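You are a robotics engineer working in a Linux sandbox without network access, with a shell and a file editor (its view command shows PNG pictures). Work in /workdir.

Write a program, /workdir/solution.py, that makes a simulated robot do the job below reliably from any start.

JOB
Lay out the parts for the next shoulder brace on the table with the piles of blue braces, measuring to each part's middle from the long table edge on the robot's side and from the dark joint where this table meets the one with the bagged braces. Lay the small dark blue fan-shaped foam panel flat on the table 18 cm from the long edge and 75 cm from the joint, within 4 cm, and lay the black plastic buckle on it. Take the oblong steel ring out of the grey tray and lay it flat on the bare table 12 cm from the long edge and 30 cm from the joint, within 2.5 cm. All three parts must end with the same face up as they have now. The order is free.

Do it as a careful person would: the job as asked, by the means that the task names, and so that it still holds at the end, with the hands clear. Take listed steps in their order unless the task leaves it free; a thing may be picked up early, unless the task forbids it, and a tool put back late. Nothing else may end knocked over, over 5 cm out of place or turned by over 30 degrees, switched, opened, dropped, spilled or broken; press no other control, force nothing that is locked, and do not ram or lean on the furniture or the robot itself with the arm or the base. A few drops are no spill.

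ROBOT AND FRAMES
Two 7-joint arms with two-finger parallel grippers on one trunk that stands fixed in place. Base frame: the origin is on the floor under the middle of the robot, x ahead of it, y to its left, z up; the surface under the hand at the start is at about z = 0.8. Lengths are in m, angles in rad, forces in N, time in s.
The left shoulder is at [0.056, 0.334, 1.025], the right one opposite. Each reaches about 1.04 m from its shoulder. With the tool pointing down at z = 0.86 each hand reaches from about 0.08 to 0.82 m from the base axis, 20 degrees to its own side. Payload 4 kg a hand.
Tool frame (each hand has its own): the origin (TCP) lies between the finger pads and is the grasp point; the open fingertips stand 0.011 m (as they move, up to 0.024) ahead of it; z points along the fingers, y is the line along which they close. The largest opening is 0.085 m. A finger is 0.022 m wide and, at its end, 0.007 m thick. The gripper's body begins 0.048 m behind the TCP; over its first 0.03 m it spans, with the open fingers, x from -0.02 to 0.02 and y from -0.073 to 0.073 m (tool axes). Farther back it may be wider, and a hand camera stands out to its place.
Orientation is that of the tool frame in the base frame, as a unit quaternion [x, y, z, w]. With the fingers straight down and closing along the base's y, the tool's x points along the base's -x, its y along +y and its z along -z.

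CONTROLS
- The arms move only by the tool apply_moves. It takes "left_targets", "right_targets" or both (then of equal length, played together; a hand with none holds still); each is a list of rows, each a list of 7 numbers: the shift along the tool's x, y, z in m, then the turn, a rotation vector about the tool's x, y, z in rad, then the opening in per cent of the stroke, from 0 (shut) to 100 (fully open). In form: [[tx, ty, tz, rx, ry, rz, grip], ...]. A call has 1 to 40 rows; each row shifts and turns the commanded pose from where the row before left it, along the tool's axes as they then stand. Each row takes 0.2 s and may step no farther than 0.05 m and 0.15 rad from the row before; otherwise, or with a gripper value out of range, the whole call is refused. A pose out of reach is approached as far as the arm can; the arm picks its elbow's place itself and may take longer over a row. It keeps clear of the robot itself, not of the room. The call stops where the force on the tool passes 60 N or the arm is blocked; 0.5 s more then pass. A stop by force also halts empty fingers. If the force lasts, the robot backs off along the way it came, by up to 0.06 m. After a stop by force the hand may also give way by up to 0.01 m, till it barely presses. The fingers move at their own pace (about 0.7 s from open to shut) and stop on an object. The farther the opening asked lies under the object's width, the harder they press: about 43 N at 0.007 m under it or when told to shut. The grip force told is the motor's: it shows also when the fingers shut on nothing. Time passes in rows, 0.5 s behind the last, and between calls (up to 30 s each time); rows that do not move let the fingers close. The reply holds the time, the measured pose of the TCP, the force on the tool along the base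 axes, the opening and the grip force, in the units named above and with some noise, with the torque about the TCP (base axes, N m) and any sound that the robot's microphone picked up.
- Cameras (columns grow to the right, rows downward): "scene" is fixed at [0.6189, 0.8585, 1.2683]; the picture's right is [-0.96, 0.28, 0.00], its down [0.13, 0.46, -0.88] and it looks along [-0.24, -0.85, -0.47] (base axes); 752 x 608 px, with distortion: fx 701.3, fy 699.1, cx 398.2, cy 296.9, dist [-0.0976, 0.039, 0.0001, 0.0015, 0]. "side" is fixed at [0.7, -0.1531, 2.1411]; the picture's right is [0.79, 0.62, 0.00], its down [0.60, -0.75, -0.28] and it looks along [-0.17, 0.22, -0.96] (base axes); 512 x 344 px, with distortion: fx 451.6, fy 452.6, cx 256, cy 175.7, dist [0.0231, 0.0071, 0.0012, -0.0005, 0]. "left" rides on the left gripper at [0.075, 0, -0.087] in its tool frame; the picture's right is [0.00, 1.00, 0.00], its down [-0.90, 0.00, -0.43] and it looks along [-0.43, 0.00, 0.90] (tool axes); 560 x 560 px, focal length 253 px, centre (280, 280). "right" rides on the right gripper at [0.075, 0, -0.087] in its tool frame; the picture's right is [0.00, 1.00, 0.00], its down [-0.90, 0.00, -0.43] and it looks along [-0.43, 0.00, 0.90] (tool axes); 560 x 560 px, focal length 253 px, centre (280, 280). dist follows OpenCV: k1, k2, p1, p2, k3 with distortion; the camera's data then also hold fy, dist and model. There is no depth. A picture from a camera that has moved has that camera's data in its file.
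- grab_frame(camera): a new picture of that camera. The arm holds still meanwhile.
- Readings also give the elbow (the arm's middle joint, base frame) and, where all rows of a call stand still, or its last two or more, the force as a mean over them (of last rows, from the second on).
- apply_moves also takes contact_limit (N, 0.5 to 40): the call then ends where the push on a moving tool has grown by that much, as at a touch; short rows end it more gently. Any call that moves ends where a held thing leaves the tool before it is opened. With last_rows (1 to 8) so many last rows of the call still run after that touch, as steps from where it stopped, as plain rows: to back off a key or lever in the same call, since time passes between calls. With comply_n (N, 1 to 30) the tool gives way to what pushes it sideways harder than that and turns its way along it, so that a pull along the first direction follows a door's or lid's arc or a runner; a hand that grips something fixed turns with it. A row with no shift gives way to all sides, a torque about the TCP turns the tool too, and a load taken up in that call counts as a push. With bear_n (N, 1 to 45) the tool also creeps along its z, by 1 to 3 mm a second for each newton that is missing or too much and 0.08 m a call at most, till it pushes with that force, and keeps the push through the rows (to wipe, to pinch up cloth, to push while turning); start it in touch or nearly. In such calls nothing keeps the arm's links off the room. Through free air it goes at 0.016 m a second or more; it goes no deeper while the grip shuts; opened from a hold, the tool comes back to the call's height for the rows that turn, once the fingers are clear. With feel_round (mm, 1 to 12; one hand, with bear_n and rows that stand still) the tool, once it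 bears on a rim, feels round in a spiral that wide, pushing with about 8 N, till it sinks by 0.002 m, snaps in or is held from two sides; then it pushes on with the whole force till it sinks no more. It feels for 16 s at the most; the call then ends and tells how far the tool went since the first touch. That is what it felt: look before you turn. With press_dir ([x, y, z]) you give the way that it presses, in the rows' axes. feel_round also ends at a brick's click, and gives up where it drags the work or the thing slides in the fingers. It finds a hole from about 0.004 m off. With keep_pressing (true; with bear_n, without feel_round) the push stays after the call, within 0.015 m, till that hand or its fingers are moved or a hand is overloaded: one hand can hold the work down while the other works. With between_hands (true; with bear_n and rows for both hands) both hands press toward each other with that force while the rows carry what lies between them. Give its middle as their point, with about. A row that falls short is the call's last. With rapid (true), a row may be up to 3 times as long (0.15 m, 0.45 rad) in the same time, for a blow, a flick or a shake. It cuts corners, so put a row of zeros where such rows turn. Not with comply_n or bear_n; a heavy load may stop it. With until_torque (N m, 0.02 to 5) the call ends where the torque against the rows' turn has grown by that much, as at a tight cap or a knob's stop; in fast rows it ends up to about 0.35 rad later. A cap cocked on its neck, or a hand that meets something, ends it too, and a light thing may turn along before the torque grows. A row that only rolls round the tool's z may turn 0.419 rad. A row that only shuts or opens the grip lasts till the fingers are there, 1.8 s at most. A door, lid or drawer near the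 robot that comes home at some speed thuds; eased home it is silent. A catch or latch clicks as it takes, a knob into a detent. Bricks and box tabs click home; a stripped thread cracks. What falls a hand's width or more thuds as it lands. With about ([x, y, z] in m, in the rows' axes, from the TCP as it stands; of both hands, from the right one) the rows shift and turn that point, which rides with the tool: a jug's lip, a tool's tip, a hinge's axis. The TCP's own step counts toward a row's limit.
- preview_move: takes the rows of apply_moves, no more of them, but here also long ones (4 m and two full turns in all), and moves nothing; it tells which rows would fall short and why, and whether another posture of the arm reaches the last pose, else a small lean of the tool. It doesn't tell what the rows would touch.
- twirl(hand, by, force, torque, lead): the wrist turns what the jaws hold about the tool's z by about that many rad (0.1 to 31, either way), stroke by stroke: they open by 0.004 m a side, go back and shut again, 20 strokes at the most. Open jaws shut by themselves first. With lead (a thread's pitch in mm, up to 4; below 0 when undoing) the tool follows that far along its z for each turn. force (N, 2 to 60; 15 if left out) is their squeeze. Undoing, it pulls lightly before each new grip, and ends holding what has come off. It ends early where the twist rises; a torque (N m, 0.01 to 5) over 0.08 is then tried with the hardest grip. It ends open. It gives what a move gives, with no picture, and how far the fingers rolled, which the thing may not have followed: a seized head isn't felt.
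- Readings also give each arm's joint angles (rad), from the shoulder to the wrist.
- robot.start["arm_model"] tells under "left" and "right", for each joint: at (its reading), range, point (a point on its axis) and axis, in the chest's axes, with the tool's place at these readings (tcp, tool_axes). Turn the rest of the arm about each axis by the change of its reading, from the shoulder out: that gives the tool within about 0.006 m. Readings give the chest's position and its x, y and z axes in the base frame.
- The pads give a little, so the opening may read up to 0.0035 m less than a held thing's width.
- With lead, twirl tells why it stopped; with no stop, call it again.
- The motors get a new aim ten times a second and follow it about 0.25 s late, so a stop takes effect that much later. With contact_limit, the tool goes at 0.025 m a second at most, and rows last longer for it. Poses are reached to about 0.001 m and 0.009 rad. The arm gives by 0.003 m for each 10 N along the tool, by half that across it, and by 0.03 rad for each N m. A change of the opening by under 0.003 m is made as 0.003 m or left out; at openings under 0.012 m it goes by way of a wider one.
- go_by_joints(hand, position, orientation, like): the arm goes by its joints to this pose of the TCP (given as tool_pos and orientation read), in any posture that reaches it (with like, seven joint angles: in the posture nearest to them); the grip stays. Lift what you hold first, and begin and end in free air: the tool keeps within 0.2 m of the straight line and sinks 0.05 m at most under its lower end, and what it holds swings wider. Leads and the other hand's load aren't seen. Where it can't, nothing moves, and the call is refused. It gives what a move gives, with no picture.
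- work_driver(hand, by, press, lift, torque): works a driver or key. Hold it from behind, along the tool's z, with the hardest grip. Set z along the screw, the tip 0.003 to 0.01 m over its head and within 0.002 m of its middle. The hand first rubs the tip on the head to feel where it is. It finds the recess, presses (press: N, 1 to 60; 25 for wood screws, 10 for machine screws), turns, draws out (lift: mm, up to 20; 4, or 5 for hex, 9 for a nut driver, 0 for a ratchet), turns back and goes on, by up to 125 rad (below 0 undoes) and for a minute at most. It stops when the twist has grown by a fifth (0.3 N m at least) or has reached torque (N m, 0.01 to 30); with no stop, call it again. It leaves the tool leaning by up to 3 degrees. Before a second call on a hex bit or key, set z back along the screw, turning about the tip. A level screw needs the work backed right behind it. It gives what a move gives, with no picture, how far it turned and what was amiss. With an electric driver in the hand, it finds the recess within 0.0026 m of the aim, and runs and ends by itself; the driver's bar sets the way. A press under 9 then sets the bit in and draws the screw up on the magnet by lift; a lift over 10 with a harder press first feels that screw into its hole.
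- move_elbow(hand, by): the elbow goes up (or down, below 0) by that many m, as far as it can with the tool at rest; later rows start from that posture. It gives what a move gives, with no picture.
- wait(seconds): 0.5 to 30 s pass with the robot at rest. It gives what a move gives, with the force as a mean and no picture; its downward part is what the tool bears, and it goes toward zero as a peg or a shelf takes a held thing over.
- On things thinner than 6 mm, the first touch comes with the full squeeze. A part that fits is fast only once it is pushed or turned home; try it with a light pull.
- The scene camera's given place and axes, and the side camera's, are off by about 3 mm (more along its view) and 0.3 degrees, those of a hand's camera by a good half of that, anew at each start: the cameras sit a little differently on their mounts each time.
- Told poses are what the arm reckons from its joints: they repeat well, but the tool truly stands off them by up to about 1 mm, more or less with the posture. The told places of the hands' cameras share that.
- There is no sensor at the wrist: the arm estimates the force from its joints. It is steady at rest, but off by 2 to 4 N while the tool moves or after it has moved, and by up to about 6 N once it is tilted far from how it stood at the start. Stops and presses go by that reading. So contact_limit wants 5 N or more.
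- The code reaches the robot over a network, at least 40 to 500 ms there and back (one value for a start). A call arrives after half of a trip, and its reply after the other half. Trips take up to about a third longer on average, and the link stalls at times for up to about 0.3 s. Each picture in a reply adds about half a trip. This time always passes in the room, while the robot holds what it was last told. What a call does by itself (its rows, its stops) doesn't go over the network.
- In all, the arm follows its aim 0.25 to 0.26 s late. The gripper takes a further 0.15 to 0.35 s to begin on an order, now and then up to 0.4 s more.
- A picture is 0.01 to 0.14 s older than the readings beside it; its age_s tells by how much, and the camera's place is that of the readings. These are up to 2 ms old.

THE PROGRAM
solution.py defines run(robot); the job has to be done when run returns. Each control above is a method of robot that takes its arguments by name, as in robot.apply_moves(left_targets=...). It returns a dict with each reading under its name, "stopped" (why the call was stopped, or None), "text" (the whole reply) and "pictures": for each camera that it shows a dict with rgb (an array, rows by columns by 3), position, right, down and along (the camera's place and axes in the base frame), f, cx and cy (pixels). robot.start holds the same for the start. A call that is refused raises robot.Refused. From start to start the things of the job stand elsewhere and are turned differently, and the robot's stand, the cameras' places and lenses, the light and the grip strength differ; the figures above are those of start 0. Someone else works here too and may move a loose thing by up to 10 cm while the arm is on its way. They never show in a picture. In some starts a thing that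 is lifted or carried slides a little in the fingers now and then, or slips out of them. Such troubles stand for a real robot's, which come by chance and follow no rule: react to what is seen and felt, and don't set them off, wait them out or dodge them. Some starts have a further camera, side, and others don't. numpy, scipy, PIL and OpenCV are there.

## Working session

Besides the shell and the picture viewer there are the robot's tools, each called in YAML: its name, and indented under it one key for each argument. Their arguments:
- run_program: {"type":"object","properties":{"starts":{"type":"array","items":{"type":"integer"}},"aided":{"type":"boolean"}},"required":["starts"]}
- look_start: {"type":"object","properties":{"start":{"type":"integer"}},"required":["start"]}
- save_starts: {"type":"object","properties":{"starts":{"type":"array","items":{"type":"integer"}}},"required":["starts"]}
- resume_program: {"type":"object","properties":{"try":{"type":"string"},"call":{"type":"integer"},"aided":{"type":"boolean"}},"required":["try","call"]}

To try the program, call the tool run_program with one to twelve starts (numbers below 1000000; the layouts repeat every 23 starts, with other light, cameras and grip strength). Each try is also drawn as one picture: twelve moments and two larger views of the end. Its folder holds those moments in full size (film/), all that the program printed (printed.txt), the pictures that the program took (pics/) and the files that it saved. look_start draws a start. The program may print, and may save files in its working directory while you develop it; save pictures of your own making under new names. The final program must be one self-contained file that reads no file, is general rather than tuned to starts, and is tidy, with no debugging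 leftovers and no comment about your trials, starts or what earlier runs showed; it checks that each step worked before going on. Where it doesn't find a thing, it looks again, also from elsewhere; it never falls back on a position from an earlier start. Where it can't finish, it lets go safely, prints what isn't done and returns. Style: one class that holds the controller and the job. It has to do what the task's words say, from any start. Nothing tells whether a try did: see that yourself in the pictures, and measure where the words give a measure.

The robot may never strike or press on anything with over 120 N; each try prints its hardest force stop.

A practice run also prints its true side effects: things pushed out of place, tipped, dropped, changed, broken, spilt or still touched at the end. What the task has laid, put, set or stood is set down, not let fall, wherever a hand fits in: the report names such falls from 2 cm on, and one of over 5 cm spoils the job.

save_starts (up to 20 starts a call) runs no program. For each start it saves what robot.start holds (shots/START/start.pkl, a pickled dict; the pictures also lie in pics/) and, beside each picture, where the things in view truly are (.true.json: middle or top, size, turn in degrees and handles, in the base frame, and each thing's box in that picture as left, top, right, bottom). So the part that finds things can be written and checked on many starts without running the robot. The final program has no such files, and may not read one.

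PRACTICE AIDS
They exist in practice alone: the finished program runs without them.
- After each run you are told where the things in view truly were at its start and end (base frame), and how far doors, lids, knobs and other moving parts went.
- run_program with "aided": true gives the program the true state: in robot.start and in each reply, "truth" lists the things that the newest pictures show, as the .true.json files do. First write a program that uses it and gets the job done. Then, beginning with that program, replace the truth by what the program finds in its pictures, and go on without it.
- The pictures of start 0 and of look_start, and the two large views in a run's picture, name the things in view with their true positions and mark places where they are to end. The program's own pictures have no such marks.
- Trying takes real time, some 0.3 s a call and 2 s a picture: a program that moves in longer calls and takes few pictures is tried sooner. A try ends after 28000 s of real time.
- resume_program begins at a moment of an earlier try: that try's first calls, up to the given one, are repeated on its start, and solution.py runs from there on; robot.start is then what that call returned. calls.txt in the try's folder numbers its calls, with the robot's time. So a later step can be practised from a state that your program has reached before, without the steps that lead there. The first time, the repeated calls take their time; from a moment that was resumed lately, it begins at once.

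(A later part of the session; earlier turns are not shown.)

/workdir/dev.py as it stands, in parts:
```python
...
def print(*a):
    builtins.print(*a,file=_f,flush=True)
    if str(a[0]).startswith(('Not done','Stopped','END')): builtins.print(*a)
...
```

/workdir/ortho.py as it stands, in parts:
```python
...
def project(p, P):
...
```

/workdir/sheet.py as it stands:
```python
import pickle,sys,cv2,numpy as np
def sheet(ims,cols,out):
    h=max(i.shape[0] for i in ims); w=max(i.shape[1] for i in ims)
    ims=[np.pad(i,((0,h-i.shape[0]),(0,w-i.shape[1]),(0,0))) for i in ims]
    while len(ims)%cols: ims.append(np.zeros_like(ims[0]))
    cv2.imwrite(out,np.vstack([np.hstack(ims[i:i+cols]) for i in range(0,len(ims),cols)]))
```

View /workdir/v/c.png

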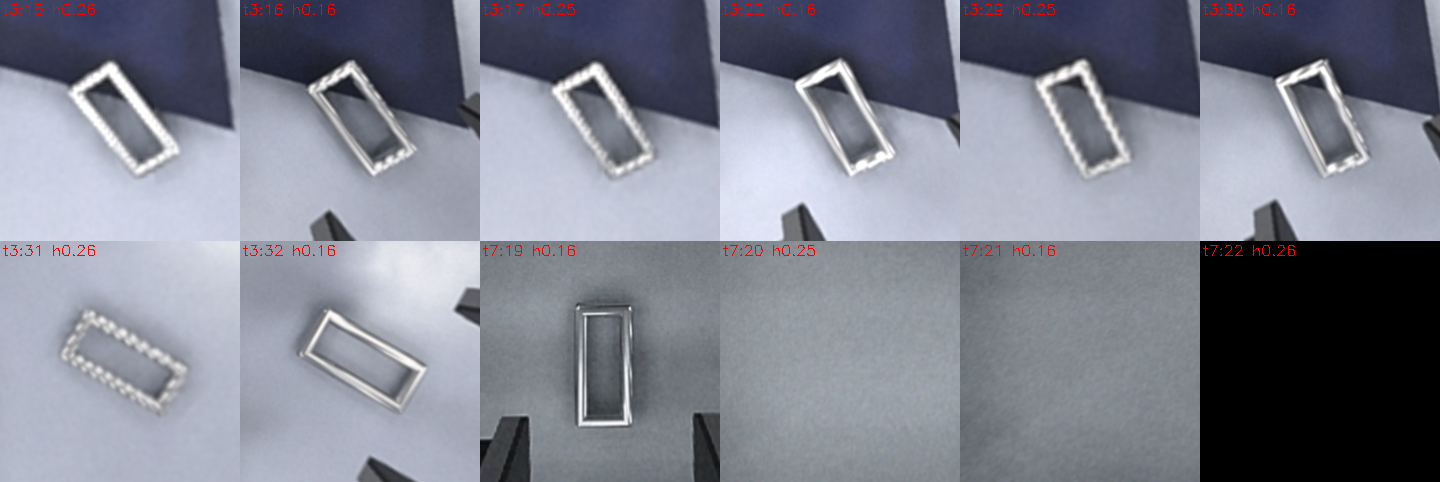

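```bash
cd /workdir && python3 - <<'E'
import pickle,numpy as np
L=pickle.load(open('runs/010_start3/log.pkl','rb'))
for i in (13,15,31): print(L[i]['truth']['strap ring'])
print(L[12]['truth']['buckle']); print(L[12]['truth']['foam panel'])
L=pickle.load(open('runs/010_start7/log.pkl','rb'))
for i in (19,20,22,24): print(L[i]['truth']['strap ring'])
for s in range(23):
    d=pickle.load(open(f'shots/{s}/start.pkl','rb')); o=[]
    for h,sy in (('left',.334),('right',-.334)):
        m=d['arm_model'][h]; p=d[h+'_tool_pos']; sign=np.sign(m['axis'][6][2])
        o+=[round(-np.arctan2(p[1]-sy,p[0]-.056)-sign*d[h+'_joint angles'][6],2), np.round(m['point'][1],3).tolist(), d[h+'_orientation'][1]]
    print(s,o,d['chest position'])
E
```

```text
{'name': 'strap ring', 'centre': [0.55, -0.33, 0.806], 'size': [0.046, 0.022, 0.005], 'yaw': 0.0, 'tilt': 0, 'foot_top_z': [0.804, 0.809]}
{'name': 'strap ring', 'centre': [0.62, -0.037, 0.807], 'size': [0.046, 0.022, 0.005], 'yaw': 36.0, 'tilt': 12, 'foot_top_z': [0.8, 0.815]}
{'name': 'strap ring', 'centre': [0.491, 0.343, 0.802], 'size': [0.046, 0.022, 0.005], 'yaw': 60.0, 'tilt': 0, 'foot_top_z': [0.8, 0.805]}
{'name': 'buckle', 'centre': [0.527, -0.095, 0.814], 'size': [0.072, 0.034, 0.011], 'yaw': -24.0, 'tilt': 0, 'foot_top_z': [0.809, 0.82]}
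{'name': 'foam panel', 'centre': [0.541, -0.109, 0.804], 'corners': [[0.494, -0.022, 0.806], [0.436, -0.12, 0.806], [0.587, -0.23, 0.805], [0.633, 0.003, 0.806]], 'top_z': 0.808}
{'name': 'strap ring', 'centre': [0.55, -0.33, 0.806], 'size': [0.046, 0.022, 0.005], 'yaw': 0.0, 'tilt': 0, 'foot_top_z': [0.804, 0.809]}
{'name': 'strap ring', 'centre': [0.55, -0.33, 0.806], 'size': [0.046, 0.022, 0.005], 'yaw': 0.0, 'tilt': 0, 'foot_top_z': [0.804, 0.809]}
{'name': 'strap ring', 'centre': [0.55, -0.33, 0.806], 'size': [0.046, 0.022, 0.005], 'yaw': 0.0, 'tilt': 0, 'foot_top_z': [0.804, 0.809]}
{'name': 'strap ring', 'centre': [0.468, 0.353, 0.802], 'size': [0.046, 0.022, 0.005], 'yaw': 44.0, 'tilt': 180, 'foot_top_z': [0.8, 0.805]}
0 [np.float64(2.71), [0.056, 0.334, 0.0], 1.0, np.float64(-3.02), [0.062, -0.335, 0.0], 1.0] [0.0001, -0.0001, 1.0249]
1 [np.float64(2.87), [0.058, 0.335, 0.0], 1.0, np.float64(-2.96), [0.061, -0.335, 0.0], 1.0] [0.0001, -0.0001, 1.0249]
2 [np.float64(2.71), [0.057, 0.334, 0.0], 1.0, np.float64(-3.04), [0.062, -0.335, 0.0], 1.0] [0.0002, -0.0, 1.0249]
3 [np.float64(3.04), [0.061, 0.335, 0.0], 1.0, np.float64(-2.93), [0.059, -0.335, 0.0], 1.0] [0.0001, 0.0001, 1.0248]
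4 [np.float64(2.4), [0.064, 0.326, 0.0], 1.0, np.float64(-3.03), [0.061, -0.335, 0.0], 1.0] [0.0, 0.0, 1.0248]
5 [np.float64(-2.69), [0.063, 0.334, 0.0], 1.0, np.float64(-2.98), [0.061, -0.335, 0.0], 1.0] [0.0, -0.0001, 1.0248]
6 [np.float64(3.03), [0.06, 0.335, 0.0], 1.0, np.float64(-2.93), [0.058, -0.335, 0.0], 1.0] [0.0001, 0.0001, 1.0248]
7 [np.float64(2.46), [0.056, 0.334, 0.0], 1.0, np.float64(-2.93), [0.06, -0.335, 0.0], 1.0] [-0.0001, 0.0002, 1.0246]
8 [np.float64(3.03), [0.059, 0.335, 0.0], 1.0, np.float64(-2.99), [0.06, -0.335, 0.0], 1.0] [-0.0001, -0.0001, 1.0247]
9 [np.float64(3.0), [0.058, 0.335, 0.0], 1.0, np.float64(-3.02), [0.061, -0.335, 0.0], 1.0] [-0.0, 0.0, 1.0249]
10 [np.float64(3.03), [0.059, 0.335, 0.0], 1.0, np.float64(-3.0), [0.06, -0.335, 0.0], 1.0] [-0.0, -0.0001, 1.0248]
11 [np.float64(2.64), [0.056, 0.334, 0.0], 1.0, np.float64(-3.01), [0.061, -0.335, 0.0], 1.0] [0.0001, 0.0002, 1.0249]
12 [np.float64(-2.77), [0.065, 0.333, 0.0], 1.0, np.float64(-2.97), [0.061, -0.335, 0.0], 1.0] [0.0001, -0.0001, 1.0248]
13 [np.float64(-2.8), [0.062, 0.335, 0.0], 1.0, np.float64(-3.01), [0.061, -0.335, 0.0], 1.0] [-0.0001, -0.0, 1.0248]
14 [np.float64(-2.89), [0.064, 0.334, 0.0], 1.0, np.float64(-2.92), [0.06, -0.335, 0.0], 1.0] [-0.0001, -0.0002, 1.0247]
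15 [np.float64(-2.62), [0.062, 0.335, 0.0], 1.0, np.float64(-3.07), [0.062, -0.335, 0.0], 1.0] [0.0, 0.0001, 1.0249]
16 [np.float64(2.82), [0.057, 0.335, 0.0], 1.0, np.float64(-3.01), [0.061, -0.335, 0.0], 1.0] [-0.0001, -0.0002, 1.0247]
17 [np.float64(2.99), [0.059, 0.335, 0.0], 1.0, np.float64(-2.93), [0.06, -0.335, 0.0], 1.0] [0.0001, -0.0001, 1.0247]
18 [np.float64(2.75), [0.057, 0.334, 0.0], 1.0, np.float64(-2.99), [0.06, -0.335, 0.0], 1.0] [-0.0001, -0.0001, 1.0249]
19 [np.float64(-2.64), [0.065, 0.333, 0.0], 1.0, np.float64(-3.1), [0.063, -0.334, 0.0], 1.0] [-0.0001, -0.0, 1.0246]
20 [np.float64(2.91), [0.058, 0.335, 0.0], 1.0, np.float64(-2.96), [0.061, -0.335, 0.0], 1.0] [0.0001, -0.0001, 1.0248]
21 [np.float64(2.8), [0.057, 0.335, 0.0], 1.0, np.float64(-2.86), [0.06, -0.335, 0.0], 1.0] [-0.0, 0.0001, 1.025]
22 [np.float64(2.99), [0.058, 0.335, 0.0], 1.0, np.float64(-3.09), [0.063, -0.334, 0.0], 1.0] [-0.0001, -0.0001, 1.0248]
```

```bash
cd /workdir && python3 - <<'E'
import pickle,numpy as np,cv2
from sheet import sheet
from ortho import project
ims=[]
for run,idx in (('010_start7',(19,21,23,24)),('010_start3',(14,32)),('010_start0',(14,16)),('010_start5',(22,24))):
    L=pickle.load(open(f'runs/{run}/log.pkl','rb'))
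    for i in idx:
        pl=L[min(i+1,len(L)-1)]['places']['ring'] if i not in(19,21,23,14,32,16,22) or 1 else 0
        pl=L[i]['places']['ring']
        uv=project(L[i]['pic'],np.array([*pl[:2],0.804])).astype(int)
        im=L[i]['pic']['rgb'][max(uv[1]-45,0):uv[1]+45,uv[0]-35:uv[0]+35,::-1]
        im=cv2.resize(im,None,fx=4,fy=4,interpolation=cv2.INTER_CUBIC); cv2.putText(im,f'{run[-1]}:{i}',(2,14),0,.5,(0,0,255)); ims.append(im)
sheet(ims,5,'v/c.png')
E
ls runs/010_start7/pics | sed -n '1,6p'; ls runs/010_start7/film
```

```text
000_left.json
000_left.png
000_right.json
000_right.png
000_scene.json
000_scene.png
00_0s.png
01_18s.png
02_61s.png
03_73s.png
04_99s.png
05_123s.png
06_147s.png
07_179s.png
08_213s.png
09_237s.png
10_286s.png
11_325s.png
```

View /workdir/v/c.png

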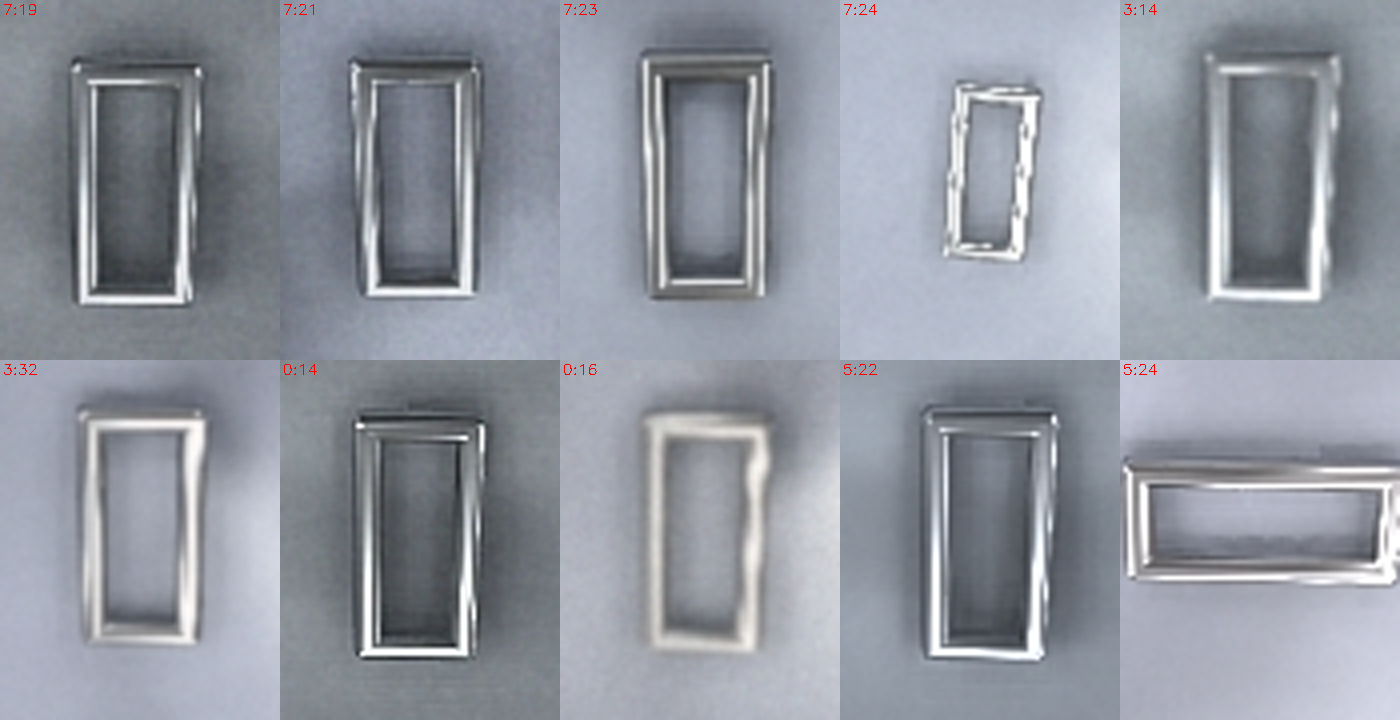

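```bash
cd /workdir && awk '$2>217 && $2<230' runs/010_start7/calls.txt; cat > x1.py <<'E'

def run(robot):
    for cam in ('scene','right','side'):
        try: print(cam,[a for a in robot.grab_frame(camera=cam)['truth'] if a['name']=='strap ring'])
        except Exception as e: print(cam,e)
E
cp x1.py solution.py
```

```text
94 217.7 s apply_moves
95 218.7 s apply_moves
96 220.2 s apply_moves
97 220.5 s preview_move
98 220.6 s preview_move
99 220.8 s preview_move
100 220.9 s preview_move
101 223.5 s apply_moves
102 224.5 s apply_moves
103 226.5 s apply_moves
104 229.3 s apply_moves
105 229.4 s grab_frame
```

```bash
cd /workdir && cat build.sh && cat head.py && cat job.py
```

```text
#!/bin/bash
# build.sh [dev [extra]]
cd /workdir
if [ "$1" = dev ]; then cat head.py job.py vis.py dev.py $2 > solution.py; else cat head.py job.py vis.py tail.py > solution.py; fi
python3 -c "import ast;ast.parse(open('solution.py').read())" && wc -l solution.py
"""Lays out the foam panel, the buckle and the steel ring for the next shoulder brace.

Everything is found in the hand cameras' pictures, rectified onto the table top.
The floppy panel is slid to its place under two fingertips, so that it stays flat and
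face up. The buckle and the ring are gripped from above and set down by touch.

A tool pose is [x, y, z, heading, tilt]: heading is the way the hand camera looks, and
tilt leans the fingers that way. A thing's place is [x, y, yaw].
"""
import cv2
import numpy as np
from scipy import ndimage
from scipy.spatial.transform import Rotation

# The job: distance from the long edge, distance from the joint, and the miss that is accepted.
PANEL_GOAL, PANEL_MISS = (0.18, 0.75), 0.012
RING_GOAL, RING_MISS = (0.12, 0.30), 0.010
BUCKLE_MISS = 0.025
ATTEMPTS = 10

# The things: length, width and height.
SIZE = {"buckle": (0.072, 0.034, 0.011), "ring": (0.046, 0.022, 0.005), "tray": (0.16, 0.13, 0.035)}
TRAY_FLOOR = 0.004
PANEL_AREA, PANEL_THICKNESS = 0.025, 0.008
TABLE_Z = 0.8
TRIM = 0.02  # the shiny strip along the table's edges

# Their rims as seen from above: length and width along the rim's middle, its height, the lengths of the
# pieces that are tested, the offsets to the ground they stand out from, a fair contrast and the search cell.
RIM = {
    "buckle": dict(size=(0.068, 0.028), rise=0.006, piece=0.020, beside=(0.008,), contrast=0.5, cell=0.002),
    "ring": dict(size=(0.0415, 0.0175), rise=0.003, piece=0.011, beside=(-0.004, 0.004), contrast=0.06, cell=0.0012),
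    "tray": dict(size=(0.152, 0.122), rise=0.035, piece=0.040, beside=(0.010,), contrast=0.08, cell=0.002),
}
LIKELY_MATCH, SURE_MATCH = 0.28, 0.42

# The map of the table, and the heights that it tells apart: slim things, the tray, bulky things, piles.
MAP_LOW, MAP_HIGH, MAP_CELL = np.array([0.2, -0.8]), np.array([1.1, 1.0]), 0.002
LEVELS = np.array([0.022, 0.038, 0.056, 0.30])

# The robot.
HANDS = ("left", "right")
STROKE = 0.085
WRIST_TO_TCP, SHOULDER_TO_WRIST, UPRIGHT_REACH = 0.31, 0.72, 0.695
SHOULDER = {"left": np.array([0.056, 0.334, 1.025]), "right": np.array([0.056, -0.334, 1.025])}
PARKED = {"left": np.array([0.35, 0.55, 1.12, 1.2, 0.0]), "right": np.array([0.35, -0.50, 1.12, 0.4, 0.0])}
TOUCH_FORCE, PRESS_FORCE = 6.0, 6.0

# Heights of the fingertips over the table before a touch and with a part, and the room left to other things.
HOVER, CARRY, MARGIN = 0.05, 0.03, 0.015

# Where a thing stands in the tool frame for a close and for a wide picture.
CLOSE, WIDE = np.array([0.0, 0.0, 0.17]), np.array([0.045, 0.0, 0.33])
# Headings to look from, counted from the direction in which the arm reaches out.
TWISTS = (0.8, 0.2, 1.7, 2.8)

# Views that together cover what the hands reach (x, y, tilt), and the shifts by which they are repeated.
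SURVEY = {"right": ((0.54, -0.06, 0.0), (0.66, -0.22, 0.4), (0.55, -0.35, 0.0)),
          "left": ((0.55, 0.20, 0.0), (0.66, 0.20, 0.4), (0.66, 0.52, 0.4), (0.55, 0.52, 0.0))}
SURVEY_SHIFTS = ((0.0, 0.0), (-0.07, 0.10), (-0.03, -0.10))


class BraceLayout:
    """The controller and the job."""

    def __init__(self, robot):
        self.robot = robot
        self.readings = robot.start
        self.asked = dict.fromkeys(HANDS, STROKE)
        self.held = dict.fromkeys(HANDS)
        self.table_z = TABLE_Z
        self.corner = self.table_axes = self.panel = None
        self.places = {}
        self.cells = self.grid(MAP_LOW, MAP_HIGH, MAP_CELL)
        self.busy = np.zeros(self.cells.shape[:2], bool)
        self.from_edge = np.ones(self.busy.shape)
        self.distances = self.free_ground = None

    # ------------------------------------------------------------------ the job

    def run(self):
        """Goes through the steps until a whole round finds every part in its place."""
        steps = {"the panel at its place": self.lay_panel,
                 "the buckle on the panel": self.lay_buckle,
                 "the ring at its place": self.lay_ring}
        undone = dict.fromkeys(steps, "not begun")
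        try:
            self.survey()
            self.feel_table()
            for _ in range(4):
                for title, step in steps.items():
                    try:
                        undone[title] = "moved, but not checked again" if step() else None
                    except (RuntimeError, self.robot.Refused) as trouble:
                        undone[title] = str(trouble)
                        self.let_go()
                if not any(undone.values()):
                    break
        except (RuntimeError, self.robot.Refused) as trouble:
            print(f"Stopped: {trouble}.")
        for hand in HANDS:
            self.park(hand)
        for title, reason in undone.items():
            print(f"Not done: {title} ({reason})." if reason else f"Done: {title}.")

    def lay_panel(self):
        """Slides the panel to its place; tells whether it had to be moved."""
        goal = self.table_point(*PANEL_GOAL)
        for attempt in range(ATTEMPTS):
            self.locate("panel", goal)
            middle = self.middle("panel")
            if np.linalg.norm(goal - middle) < PANEL_MISS:
                return attempt > 0
            if self.clear_way(np.vstack([self.panel, self.panel + goal - middle])):
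                continue
            hand = self.hand_for(middle, goal)
            pose = self.stance(hand, middle, self.azimuth(hand, middle) + TWISTS[0], [0, 0, self.tip(0.06)])
            if self.press_on(hand, "panel", pose, 0.06) and self.panel_is_still(self.picture(hand)):
                self.slide(hand, "panel", (goal - middle) * (1.0 if self.reaches(hand, goal) else 0.5))
            self.rise(hand)
        raise RuntimeError("the panel does not stay at its place")

    def lay_buckle(self):
        if self.panel is None:
            raise RuntimeError("the panel was not found")
        return self.lay("buckle", self.middle("panel"), BUCKLE_MISS)

    def lay_ring(self):
        return self.lay("ring", self.table_point(*RING_GOAL), RING_MISS)

    def clear_way(self, way):
        """Puts aside the small parts that lie on the panel or in its way; tells whether there were any."""
        way = cv2.convexHull(way.astype(np.float32))[:, 0]
        in_way = [name for name in ("buckle", "ring") if name in self.places
                  and max(self.depth_in(way, point) for point in self.outline(name)) > 0]
        for name in in_way:
            self.lay(name, self.free_spot(self.middle(name), HANDS, 0.06, way), 0.02)
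        return bool(in_way)

    def lay(self, name, goal, miss):
        """Brings the buckle or the ring to a point, by both hands in turn where one doesn't reach.

        Tells whether it had to be moved.
        """
        failures = 0
        for attempt in range(ATTEMPTS):
            self.locate(name, goal)
            if np.linalg.norm(goal - self.middle(name)) < miss:
                return attempt > 0
            hand = self.hand_for(self.middle(name), goal)
            grip = self.plan_grip(hand, name, room=0.003 + 0.003 * failures)
            if grip is None:
                self.nudge(hand, name)
            elif not self.pick(hand, name, *grip):
                failures += 1
            elif self.carry(hand, goal if self.reaches(hand, goal) else self.free_spot(goal, HANDS, 0.07, self.panel)):
                self.set_down(hand)
                failures = 0
        raise RuntimeError(f"the {name} could not be brought to its place")

    # ------------------------------------------------------------------ handling

    def feel_table(self):
        """Measures the table's height by a touch on a bare spot."""
        hand, opening = "left", 0.04
        spot = self.free_spot(self.table_point(*RING_GOAL), [hand], 0.06, self.panel)
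        pose = self.stance(hand, spot, self.azimuth(hand, spot) + TWISTS[0], [0, 0, self.tip(opening)])
        height = self.touch(hand, pose, beyond=0.03) if self.hover(hand, pose, opening) else None
        self.rise(hand)
        if height is None:
            raise RuntimeError("the table top was not felt")
        self.table_z += height
        if abs(height) > 0.003:
            self.survey()

    def plan_grip(self, hand, name, room):
        """The best grip that the arm reaches and that leaves room round the hand: (pose, opening, width) or None."""
        self.map_obstacles(name)
        xy, yaw = self.middle(name), self.places[name][2]
        grips = []
        for quarter in range(4):
            width = SIZE[name][1 - quarter % 2]
            for opening in {min(width + 2 * play, STROKE) for play in (0.011, 0.007)}:
                pose = self.stance(hand, xy, yaw + quarter * np.pi / 2, [0, 0, self.tip(opening)])
                gap = self.gaps(pose, self.probes(opening)).min()
                if gap > room and abs(pose[4]) < 0.5:
                    merit = 40 * min(gap, MARGIN) + 60 * (opening - width) - quarter % 2 - self.strain(hand, pose)
                    grips.append((merit, pose, opening, width))
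        for _, pose, opening, width in sorted(grips, key=lambda grip: -grip[0]):
            if self.in_reach(hand, [self.raised(pose, HOVER), pose]):
                return pose, opening, width
        return None

    def pick(self, hand, name, pose, opening, width):
        """Sets the fingertips on the ground at both sides of the part and shuts them; tells whether they hold it."""
        before = self.places[name]
        if not (self.hover(hand, pose, opening) and self.observe(hand, name, SURE_MATCH)):
            return False
        shift, turn = self.places[name][:2] - before[:2], (self.places[name][2] - before[2] + np.pi / 2) % np.pi - np.pi / 2
        if np.linalg.norm(shift) > 0.012 or abs(turn) > 0.2:
            return False
        pose = pose + [*shift, 0, turn, 0]
        self.move(hand, [self.raised(pose, self.pose(hand)[2] - pose[2])])
        height = self.touch(hand, pose)
        if height is not None and height < self.ground_at(pose[:2]) + 0.003:
            # The fingertips advance as they shut.
            self.move(hand, [self.raised(self.pose(hand), self.tip(width) - self.tip(opening) + 0.0005)])
            self.set_opening(hand, width - 0.012)
            self.held[hand] = name, width
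            if self.holds(hand):
                return True
            self.held[hand] = None
            self.set_opening(hand, opening)
        self.rise(hand)
        return False

    def holds(self, hand):
        return -0.006 < self.readings[hand + "_width"] - self.held[hand][1] < 0.004

    def carry(self, hand, xy):
        """Carries the held part low over the table to above a point; tells whether it got there."""
        name, width = self.held[hand]
        self.map_obstacles(name)
        start = self.pose(hand)
        probes = np.vstack([self.probes(width), self.load_probes(hand, name)])
        ends = [self.stance(hand, xy, heading, [0, 0, self.tip(width)], tilts=[start[4]])
                for heading in start[3] + np.arange(12) * np.pi / 6]
        ends.sort(key=lambda end: self.strain(hand, end) + 0.3 * abs(end[3] - start[3])
                  - 100 * min(self.gaps(end, self.probes(width + 0.016)).min(), MARGIN))
        for end in ends:
            over = [self.raised(pose, CARRY - self.tip_height(pose, width)) for pose in (start, end)]
            _, path = self.route(hand, *over, probes, loaded=True)
            if self.in_reach(hand, [*path[::4], end]):
                break
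        else:
            raise RuntimeError(f"the {hand} hand does not reach the {name}'s place")
        arrived = self.move(hand, path, step=0.02)
        self.places[name] = np.array([*self.fingertips(self.pose(hand), width)[:2], self.pose(hand)[3]])
        if arrived and self.holds(hand):
            return True
        self.let_go()
        return False

    def set_down(self, hand):
        """Lowers the held part till it bears on what lies below, opens and draws the hand up."""
        name, width = self.held[hand]
        pose = self.pose(hand)
        self.touch(hand, self.raised(pose, self.ground_at(self.middle(name)) - self.tip_height(pose, width)))
        self.set_opening(hand, min(width + 0.016, STROKE))
        self.held[hand] = None
        self.rise(hand)

    def let_go(self):
        """Sets down what a hand still holds, and lifts the hands clear."""
        for hand in HANDS:
            if self.held[hand] and self.readings[hand + "_width"] > self.asked[hand] + 0.003:
                self.set_down(hand)
            self.held[hand] = None
            self.rise(hand)

    def nudge(self, hand, name):
        """Draws a part that is too far away or too close to something into the open, under the fingertips."""
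        xy, yaw, opening = self.middle(name), self.places[name][2], 0.013
        shift = self.free_spot(xy, [hand], 0.045) - xy
        self.map_obstacles(name)
        offsets = np.array([(a, b) for a in (0, -1, 1) for b in (0, -1, 1)]) * SIZE[name][:2] / 5
        headings = [yaw + np.pi / 2, yaw - np.pi / 2] if name == "ring" else self.azimuth(hand, xy) + np.arange(-1, 8) * 0.4
        poses = [self.stance(hand, xy + offset, heading, [0, 0, self.tip(opening) + SIZE[name][2]])
                 for offset in self.turned(offsets, yaw) for heading in headings]
        poses.sort(key=lambda pose: self.strain(hand, pose) + 50 * np.linalg.norm(self.fingertips(pose, opening)[:2] - xy)
                   - 200 * min(self.gaps(pose, self.probes(opening)).min(), 0.008))
        pose = next((pose for pose in poses[:12] if self.in_reach(hand, [self.raised(pose, HOVER), pose])), None)
        if pose is None:
            raise RuntimeError(f"the {name} is out of reach")
        if self.press_on(hand, name, pose, opening):
            self.slide(hand, name, shift)
        self.rise(hand)

    def press_on(self, hand, name, pose, opening):
        """Sets the fingertips on top of a part; tells whether they came to rest at its height."""
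        top = PANEL_THICKNESS if name == "panel" else self.ground_at(self.middle(name)) + SIZE[name][2]
        height = self.touch(hand, pose) if self.hover(hand, pose, opening) else None
        return height is not None and -0.007 < height - top < 0.004

    def slide(self, hand, name, shift):
        """Moves the part under the fingertips along its ground; turns the panel where that keeps it clear."""
        self.map_obstacles(name)
        start = self.pose(hand)
        probes = np.vstack([self.probes(self.asked[hand]), self.load_probes(hand, name)])
        routes = []
        for turn in (0, 0.3, -0.3, 0.7, -0.7) if name == "panel" else (0,):
            cost, path = self.route(hand, start, start + [*shift, 0, turn, 0], probes, lifts=(0.0,), loaded=True)
< truncated lines 299-398 >
... thing, about 1 cm apart."""
        if name == "panel":
            corners = self.panel
        else:
            corners = np.array([[1, 1], [-1, 1], [-1, -1], [1, -1]]) * SIZE[name][:2] / 2
            corners = self.middle(name) + self.turned(corners, self.places[name][2])
        return np.concatenate([np.linspace(a, b, 1 + int(np.linalg.norm(b - a) / 0.01), endpoint=False)
                               for a, b in zip(corners, np.roll(corners, -1, 0))])

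    @staticmethod
    def depth_in(outline, xy):
        return cv2.pointPolygonTest(outline.astype(np.float32), (float(xy[0]), float(xy[1])), True)

    def ground_at(self, xy):
        """The height over the table of what a small part lies on there."""
        for name, height in (("tray", TRAY_FLOOR), ("panel", PANEL_THICKNESS)):
            if self.middle(name) is not None and self.depth_in(self.outline(name), xy) > 0:
                return height
        return 0.0

    def region(self, outline):
        """The map's cells within an outline."""
        points = np.round((outline - MAP_LOW) / MAP_CELL).astype(np.int32)[:, ::-1]
        return cv2.fillPoly(np.zeros(self.busy.shape, np.uint8), [points], 1).astype(bool)

    @staticmethod
    def distance_to(mask):
        """Each cell's distance to the marked cells, below 0 within them."""
        outside, inside = (cv2.distanceTransform(side.astype(np.uint8), cv2.DIST_L2, 5) for side in (~mask, mask))
        return np.minimum(outside, 500) * MAP_CELL - np.minimum(inside, 500) * MAP_CELL

    def known_things(self):
        """The distances to the things whose outline is known, and the cells that they and their shadows take up."""
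        known = {name: self.distance_to(self.region(self.outline(name)))
                 for name in ("panel", *SIZE) if self.middle(name) is not None}
        return known, np.any([distance < (0.025 if name == "tray" else 0.009) for name, distance in known.items()], axis=0)

    def update_map(self, picture):
        """Clears the map where a picture shows bare table, and marks the things that it shows from straight above."""
        light, blue, seen = self.shades(picture, MAP_LOW, MAP_HIGH, MAP_CELL, 0.0)
        from_joint = self.table_coordinates(self.cells)[..., 1]
        seen = self.morphed(seen, cv2.MORPH_ERODE, 0.01)
        plain = seen & (self.from_edge > TRIM + 0.008) & (np.abs(from_joint) > TRIM + 0.008) & ~self.known_things()[1]
        marked = (light < 0.4) | (self.sharpness(light, MAP_CELL) > 0.13) | (cv2.GaussianBlur(blue, (0, 0), 1.5) > 0.25)
        surely, maybe = (self.morphed(self.morphed(odd & plain, cv2.MORPH_CLOSE, 0.03), cv2.MORPH_ERODE, 0.006)
                         for odd in (marked, marked | (light < 0.76)))
        eye = picture["position"]
        steep = np.linalg.norm(self.cells - eye[:2], axis=-1) < 0.4 * (eye[2] - self.table_z)
        self.busy = np.where(self.morphed(seen, cv2.MORPH_ERODE, 0.02), maybe & self.busy | surely & steep, self.busy)

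    def map_obstacles(self, handled=None):
        """Sets, for each level, the distances to what may be that high. Thicker things are taken to be taller."""
        known, taken = self.known_things()
        self.busy &= ~taken
        slim = self.morphed(self.morphed(self.busy & (self.from_edge > 0), cv2.MORPH_CLOSE, 0.01), cv2.MORPH_OPEN, 0.006)
        depth = -self.distance_to(slim)
        bulky, piles = (slim & (self.distance_to(depth > radius) < 2 * radius) for radius in (0.02, 0.055))
        walls = np.abs(known["tray"] + 0.001) < 0.0025 if "tray" in known else False
        for name in {"buckle", "ring"} & set(known) - {handled}:
            slim |= known[name] < 0
        self.distances = np.array([*map(self.distance_to, (slim | walls, bulky | walls, bulky, piles)), np.ones(slim.shape)])
        self.free_ground = np.minimum(self.distances[0], self.from_edge - TRIM)

    def free_spot(self, near, hands, room, keep_off=None):
        """The point nearest to another that these hands reach, with room round it and off an outline."""
        self.map_obstacles(next((held[0] for held in self.held.values() if held), None))
        free = self.free_ground
        if keep_off is not None:
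            free = np.minimum(free, self.distance_to(self.region(keep_off)))
        reach = np.max([np.linalg.norm(self.cells - SHOULDER[hand][:2], axis=-1) for hand in hands], axis=0)
        cost = (np.linalg.norm(self.cells - near, axis=-1) + 10 * np.maximum(room - free, 0)
                + 10 * np.maximum(reach - (UPRIGHT_REACH - 0.03), 0))
        return self.cells.reshape(-1, 2)[cost.argmin()].astype(float)

    # ------------------------------------------------------------------ planning

    @staticmethod
    def tip(opening):
        """How far the fingertips stand ahead of the TCP."""
        return 0.0245 - 2.6 * (opening - 0.014) ** 2

    @staticmethod
    def rotation(poses):
        return Rotation.from_euler("ZY", np.stack([poses[..., 3], np.pi - poses[..., 4]], -1))

    @staticmethod
    def wrapped(heading):
        """The heading within the turn that the last wrist joint covers."""
        return (heading + 1.7) % (2 * np.pi) - 1.7

    @staticmethod
    def raised(pose, by):
        return pose + [0, 0, by, 0, 0]

    def fingertips(self, pose, opening):
        return pose[:3] + self.rotation(pose).apply([0, 0, self.tip(opening)])

    def tip_height(self, pose, opening):
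        """The height over the table of the fingertips' lowest corner."""
        return self.fingertips(pose, opening)[2] - 0.011 * abs(np.sin(pose[4])) - self.table_z

    @staticmethod
    def azimuth(hand, xy):
        return np.arctan2(xy[1] - SHOULDER[hand][1], xy[0] - SHOULDER[hand][0])

    @staticmethod
    def reaches(hand, xy):
        return np.linalg.norm(xy - SHOULDER[hand][:2]) < UPRIGHT_REACH

    def hand_for(self, xy, goal):
        """The hand that reaches both points, or else the one nearest to the first."""
        both = [hand for hand in HANDS if self.reaches(hand, xy) and self.reaches(hand, goal)]
        return min(both or HANDS, key=lambda hand: np.linalg.norm(xy - SHOULDER[hand][:2]))

    def overreach(self, hand, poses):
        wrists = poses[..., :3] - self.rotation(poses).apply([0, 0, WRIST_TO_TCP])
        return np.maximum(np.linalg.norm(wrists - SHOULDER[hand], axis=-1) - SHOULDER_TO_WRIST, 0)

    def strain(self, hand, pose):
        """How awkward a pose is for the arm."""
        twist = pose[3] - self.azimuth(hand, pose[:2])
        return 1.5 * max(0.5 - twist, 0) + 0.3 * abs(twist - 1.0) + 2 * abs(pose[4]) + 200 * self.overreach(hand, pose)

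    def stance(self, hand, xy, heading, offset, tilts=None):
        """The least tilted pose in reach that has the ground at xy stand at this offset in the tool frame."""
        if tilts is None:
            tilts = np.arange(0, 0.61, 0.075) * np.sign(np.cos(heading - self.azimuth(hand, xy)))
        for tilt in tilts:
            pose = np.array([*xy, self.table_z + self.ground_at(xy) + 0.011 * abs(np.sin(tilt)), self.wrapped(heading), tilt])
            pose[:3] -= self.rotation(pose).apply(offset)
            if not self.overreach(hand, pose):
                break
        return pose

    def probes(self, opening):
        """The hand as points in the tool frame, each with the radius that it takes up."""
        tip, side = self.tip(opening), opening / 2
        finger = [(x, side + 0.004, z, 0.004) for x in (-0.008, 0, 0.008) for z in (tip, tip - 0.025)]
        finger = np.array([*finger, (0, side + 0.012, tip - 0.043, 0.018), (0, 0.055, -0.06, 0.022)])
        body = [(0, 0, -0.05, 0.04), (-0.035, 0, -0.08, 0.03), (0.075, 0, -0.08, 0.03), (0, 0, -0.16, 0.05), (0, 0, -0.25, 0.055)]
        return np.vstack([finger, finger * [1, -1, 1, 1], body])

    def load_probes(self, hand, name):
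        """The underside of the part that the hand is on, as points in the tool frame."""
        pose, rim = self.pose(hand), self.outline(name)
        points = np.column_stack([rim, np.full(len(rim), self.table_z + self.ground_at(self.middle(name)))])
        return np.column_stack([self.rotation(pose).inv().apply(points - pose[:3]), np.zeros(len(rim))])

    def cell_of(self, xy):
        index = np.clip(np.round((xy - MAP_LOW) / MAP_CELL).astype(int), 0, np.array(self.busy.shape) - 1)
        return index[..., 0], index[..., 1]

    def gaps(self, poses, probes):
        """For each pose and probe, the distance to the nearest thing that stands as high."""
        poses = np.atleast_2d(poses)
        points = poses[:, None, :3] + np.einsum("nij,mj->nmi", self.rotation(poses).as_matrix(), probes[:, :3])
        levels = np.searchsorted(LEVELS, points[..., 2] - self.table_z)
        return self.distances[(levels, *self.cell_of(points[..., :2]))] - probes[:, 3]

    @staticmethod
    def subdivided(poses, step, turn):
        """The path through the poses, in steps of at most this length and turn."""
        path = [poses[0]]
        for a, b in zip(poses, poses[1:]):
            count = max(np.linalg.norm((b - a)[:3]) / step, np.linalg.norm((b - a)[3:]) / turn, 0.5)
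            path += list(np.linspace(a, b, int(np.ceil(count - 1e-6)) + 1)[1:])

    def route(self, hand, start, end, probes, lifts=(0.0, 0.015, 0.035), loaded=False):
        """(cost, path) of the way round or just over things that is shortest and clearest.

        With a load it also keeps over free ground, where a part that slips out lands flat.
        """
        line = (end - start)[:2]
        aside = np.array([-line[1], line[0], 0, 0, 0]) / max(np.linalg.norm(line), 0.02)
        detours = [(0.5, 0.0)] + [(share, side * by) for share in (0.1, 0.3, 0.5, 0.7, 0.9)
                                  for by in (0.02, 0.04, 0.08, 0.13, 0.2) for side in (-1, 1)]
        lifts, routes = np.array(lifts), []
        for share, by in detours:
            path = self.subdivided([start, start + share * (end - start) + by * aside, end], 0.015, 0.12)
            gaps = np.array([self.gaps(self.raised(path, lift), probes) for lift in lifts])
            crowding = (np.maximum(1 - gaps / (2 * MARGIN), 0) ** 2).sum(2)
            lift = ndimage.maximum_filter1d(lifts[(0.1 * crowding + lifts[:, None]).argmin(0)], 3)
            path[:, 2] += lift
            cost = (np.linalg.norm(np.diff(path[:, :2], axis=0), axis=1).sum() + 0.1 * crowding.min(0).sum() + lift.sum()
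                    + 20 * self.overreach(hand, path).sum() + 5 * np.maximum(0.3 - path[:, 0], 0).sum())
            if loaded:
                cost += np.maximum(0.06 - self.free_ground[self.cell_of(path[:, :2])], 0).sum()
            routes.append((cost, path))
        return min(routes, key=lambda route: route[0])

    # ------------------------------------------------------------------ the arms

    def pose(self, hand):
        axes = Rotation.from_quat(self.readings[hand + "_orientation"]).as_matrix()
        heading, tilt = np.arctan2(-axes[0, 1], axes[1, 1]), np.arctan2(-axes[2, 0], -axes[2, 2])
        return np.array([*self.readings[hand + "_tool_pos"], self.wrapped(heading), tilt])

    def rows(self, hand, path, step, turn):
        """The rows that take the tool from where it stands along a path."""
        poses = self.subdivided([self.pose(hand), *path], step, turn)
        frames = [Rotation.from_quat(self.readings[hand + "_orientation"]), *map(self.rotation, poses[1:])]
        return [[*frame.inv().apply(shift).tolist(), *(frame.inv() * after).as_rotvec().tolist(), self.grip_percent(hand)]
                for frame, after, shift in zip(frames, frames[1:], np.diff(poses[:, :3], axis=0))]

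    def grip_percent(self, hand):
        return float(100 * self.asked[hand] / STROKE)

    def in_reach(self, hand, path):
        rows = self.rows(hand, path, step=1.0, turn=0.8)
        return "every row is in reach" in self.robot.preview_move(**{hand + "_targets": rows[:40]})["text"]

    def move(self, hand, path, step=0.04, **options):
        """Follows a path; tells whether the tool came to its end."""
        rows = self.rows(hand, path, step, turn=0.13)
        if not options:
            rows.append([0.0] * 6 + [self.grip_percent(hand)])
        for first in range(0, len(rows), 40):
            self.readings = self.robot.apply_moves(**{hand + "_targets": rows[first:first + 40]}, **options)
            if self.readings["stopped"]:
                return False
        miss = self.pose(hand) - path[-1]
        return np.linalg.norm(miss[:3]) < 0.01 and np.linalg.norm(miss[3:]) < 0.05

    def set_opening(self, hand, opening):
        if opening != self.asked[hand]:
            self.asked[hand] = opening
            self.readings = self.robot.apply_moves(**{hand + "_targets": [[0.0] * 6 + [self.grip_percent(hand)]] * 2})

    def touch(self, hand, pose, beyond=0.008):
        """Goes straight down to a pose and a little beyond, till it touches: the fingertips' height then, or None."""
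        path = [self.raised(pose, by) for by in np.arange(0.008, -beyond, -0.0015)]
        self.move(hand, [point for point in path if point[2] < self.pose(hand)[2]] or path[-1:], 0.004, contact_limit=TOUCH_FORCE)
        return self.tip_height(self.pose(hand), self.readings[hand + "_width"]) if self.readings["stopped"] else None

    def rise(self, hand):
        """Lifts the fingertips straight up, clear of the low things."""
        for _ in range(2):
            pose = self.pose(hand)
            missing = HOVER - self.tip_height(pose, self.readings[hand + "_width"])
            if missing > 0.005:
                self.move(hand, [self.raised(pose, missing)], step=0.015)

    def travel(self, hand, pose, opening):
        """Takes the empty hand to a pose that is free, with the other arm out of its way; tells whether it got there."""
        self.map_obstacles()
        if self.gaps(pose, self.probes(opening)).min() < 0:
            return False
        if pose is not PARKED[hand]:
            self.park(HANDS[1 - HANDS.index(hand)])
        self.rise(hand)
        self.set_opening(hand, opening)
        for _ in range(2):
            if self.move(hand, [*self.route(hand, self.pose(hand), pose, self.probes(opening))[1][::2], pose]):
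                return True
            self.ease(hand)
        return False

    def ease(self, hand):
        """Draws the hand in and turns it a little, away from the ends of the arm's reach and of its last joint."""
        pose = self.pose(hand)
        azimuth = self.azimuth(hand, pose[:2])
        turn = np.clip(azimuth + np.pi / 2 - pose[3], -0.4, 0.4)
        self.move(hand, [pose + [-0.02 * np.cos(azimuth), -0.02 * np.sin(azimuth), 0, turn, 0]])

    def hover(self, hand, pose, opening):
        return self.travel(hand, self.raised(pose, HOVER - self.tip_height(pose, opening)), opening)

    def park(self, hand):
        if np.linalg.norm(self.pose(hand)[:3] - PARKED[hand][:3]) > 0.02:
            self.travel(hand, PARKED[hand], STROKE)
```

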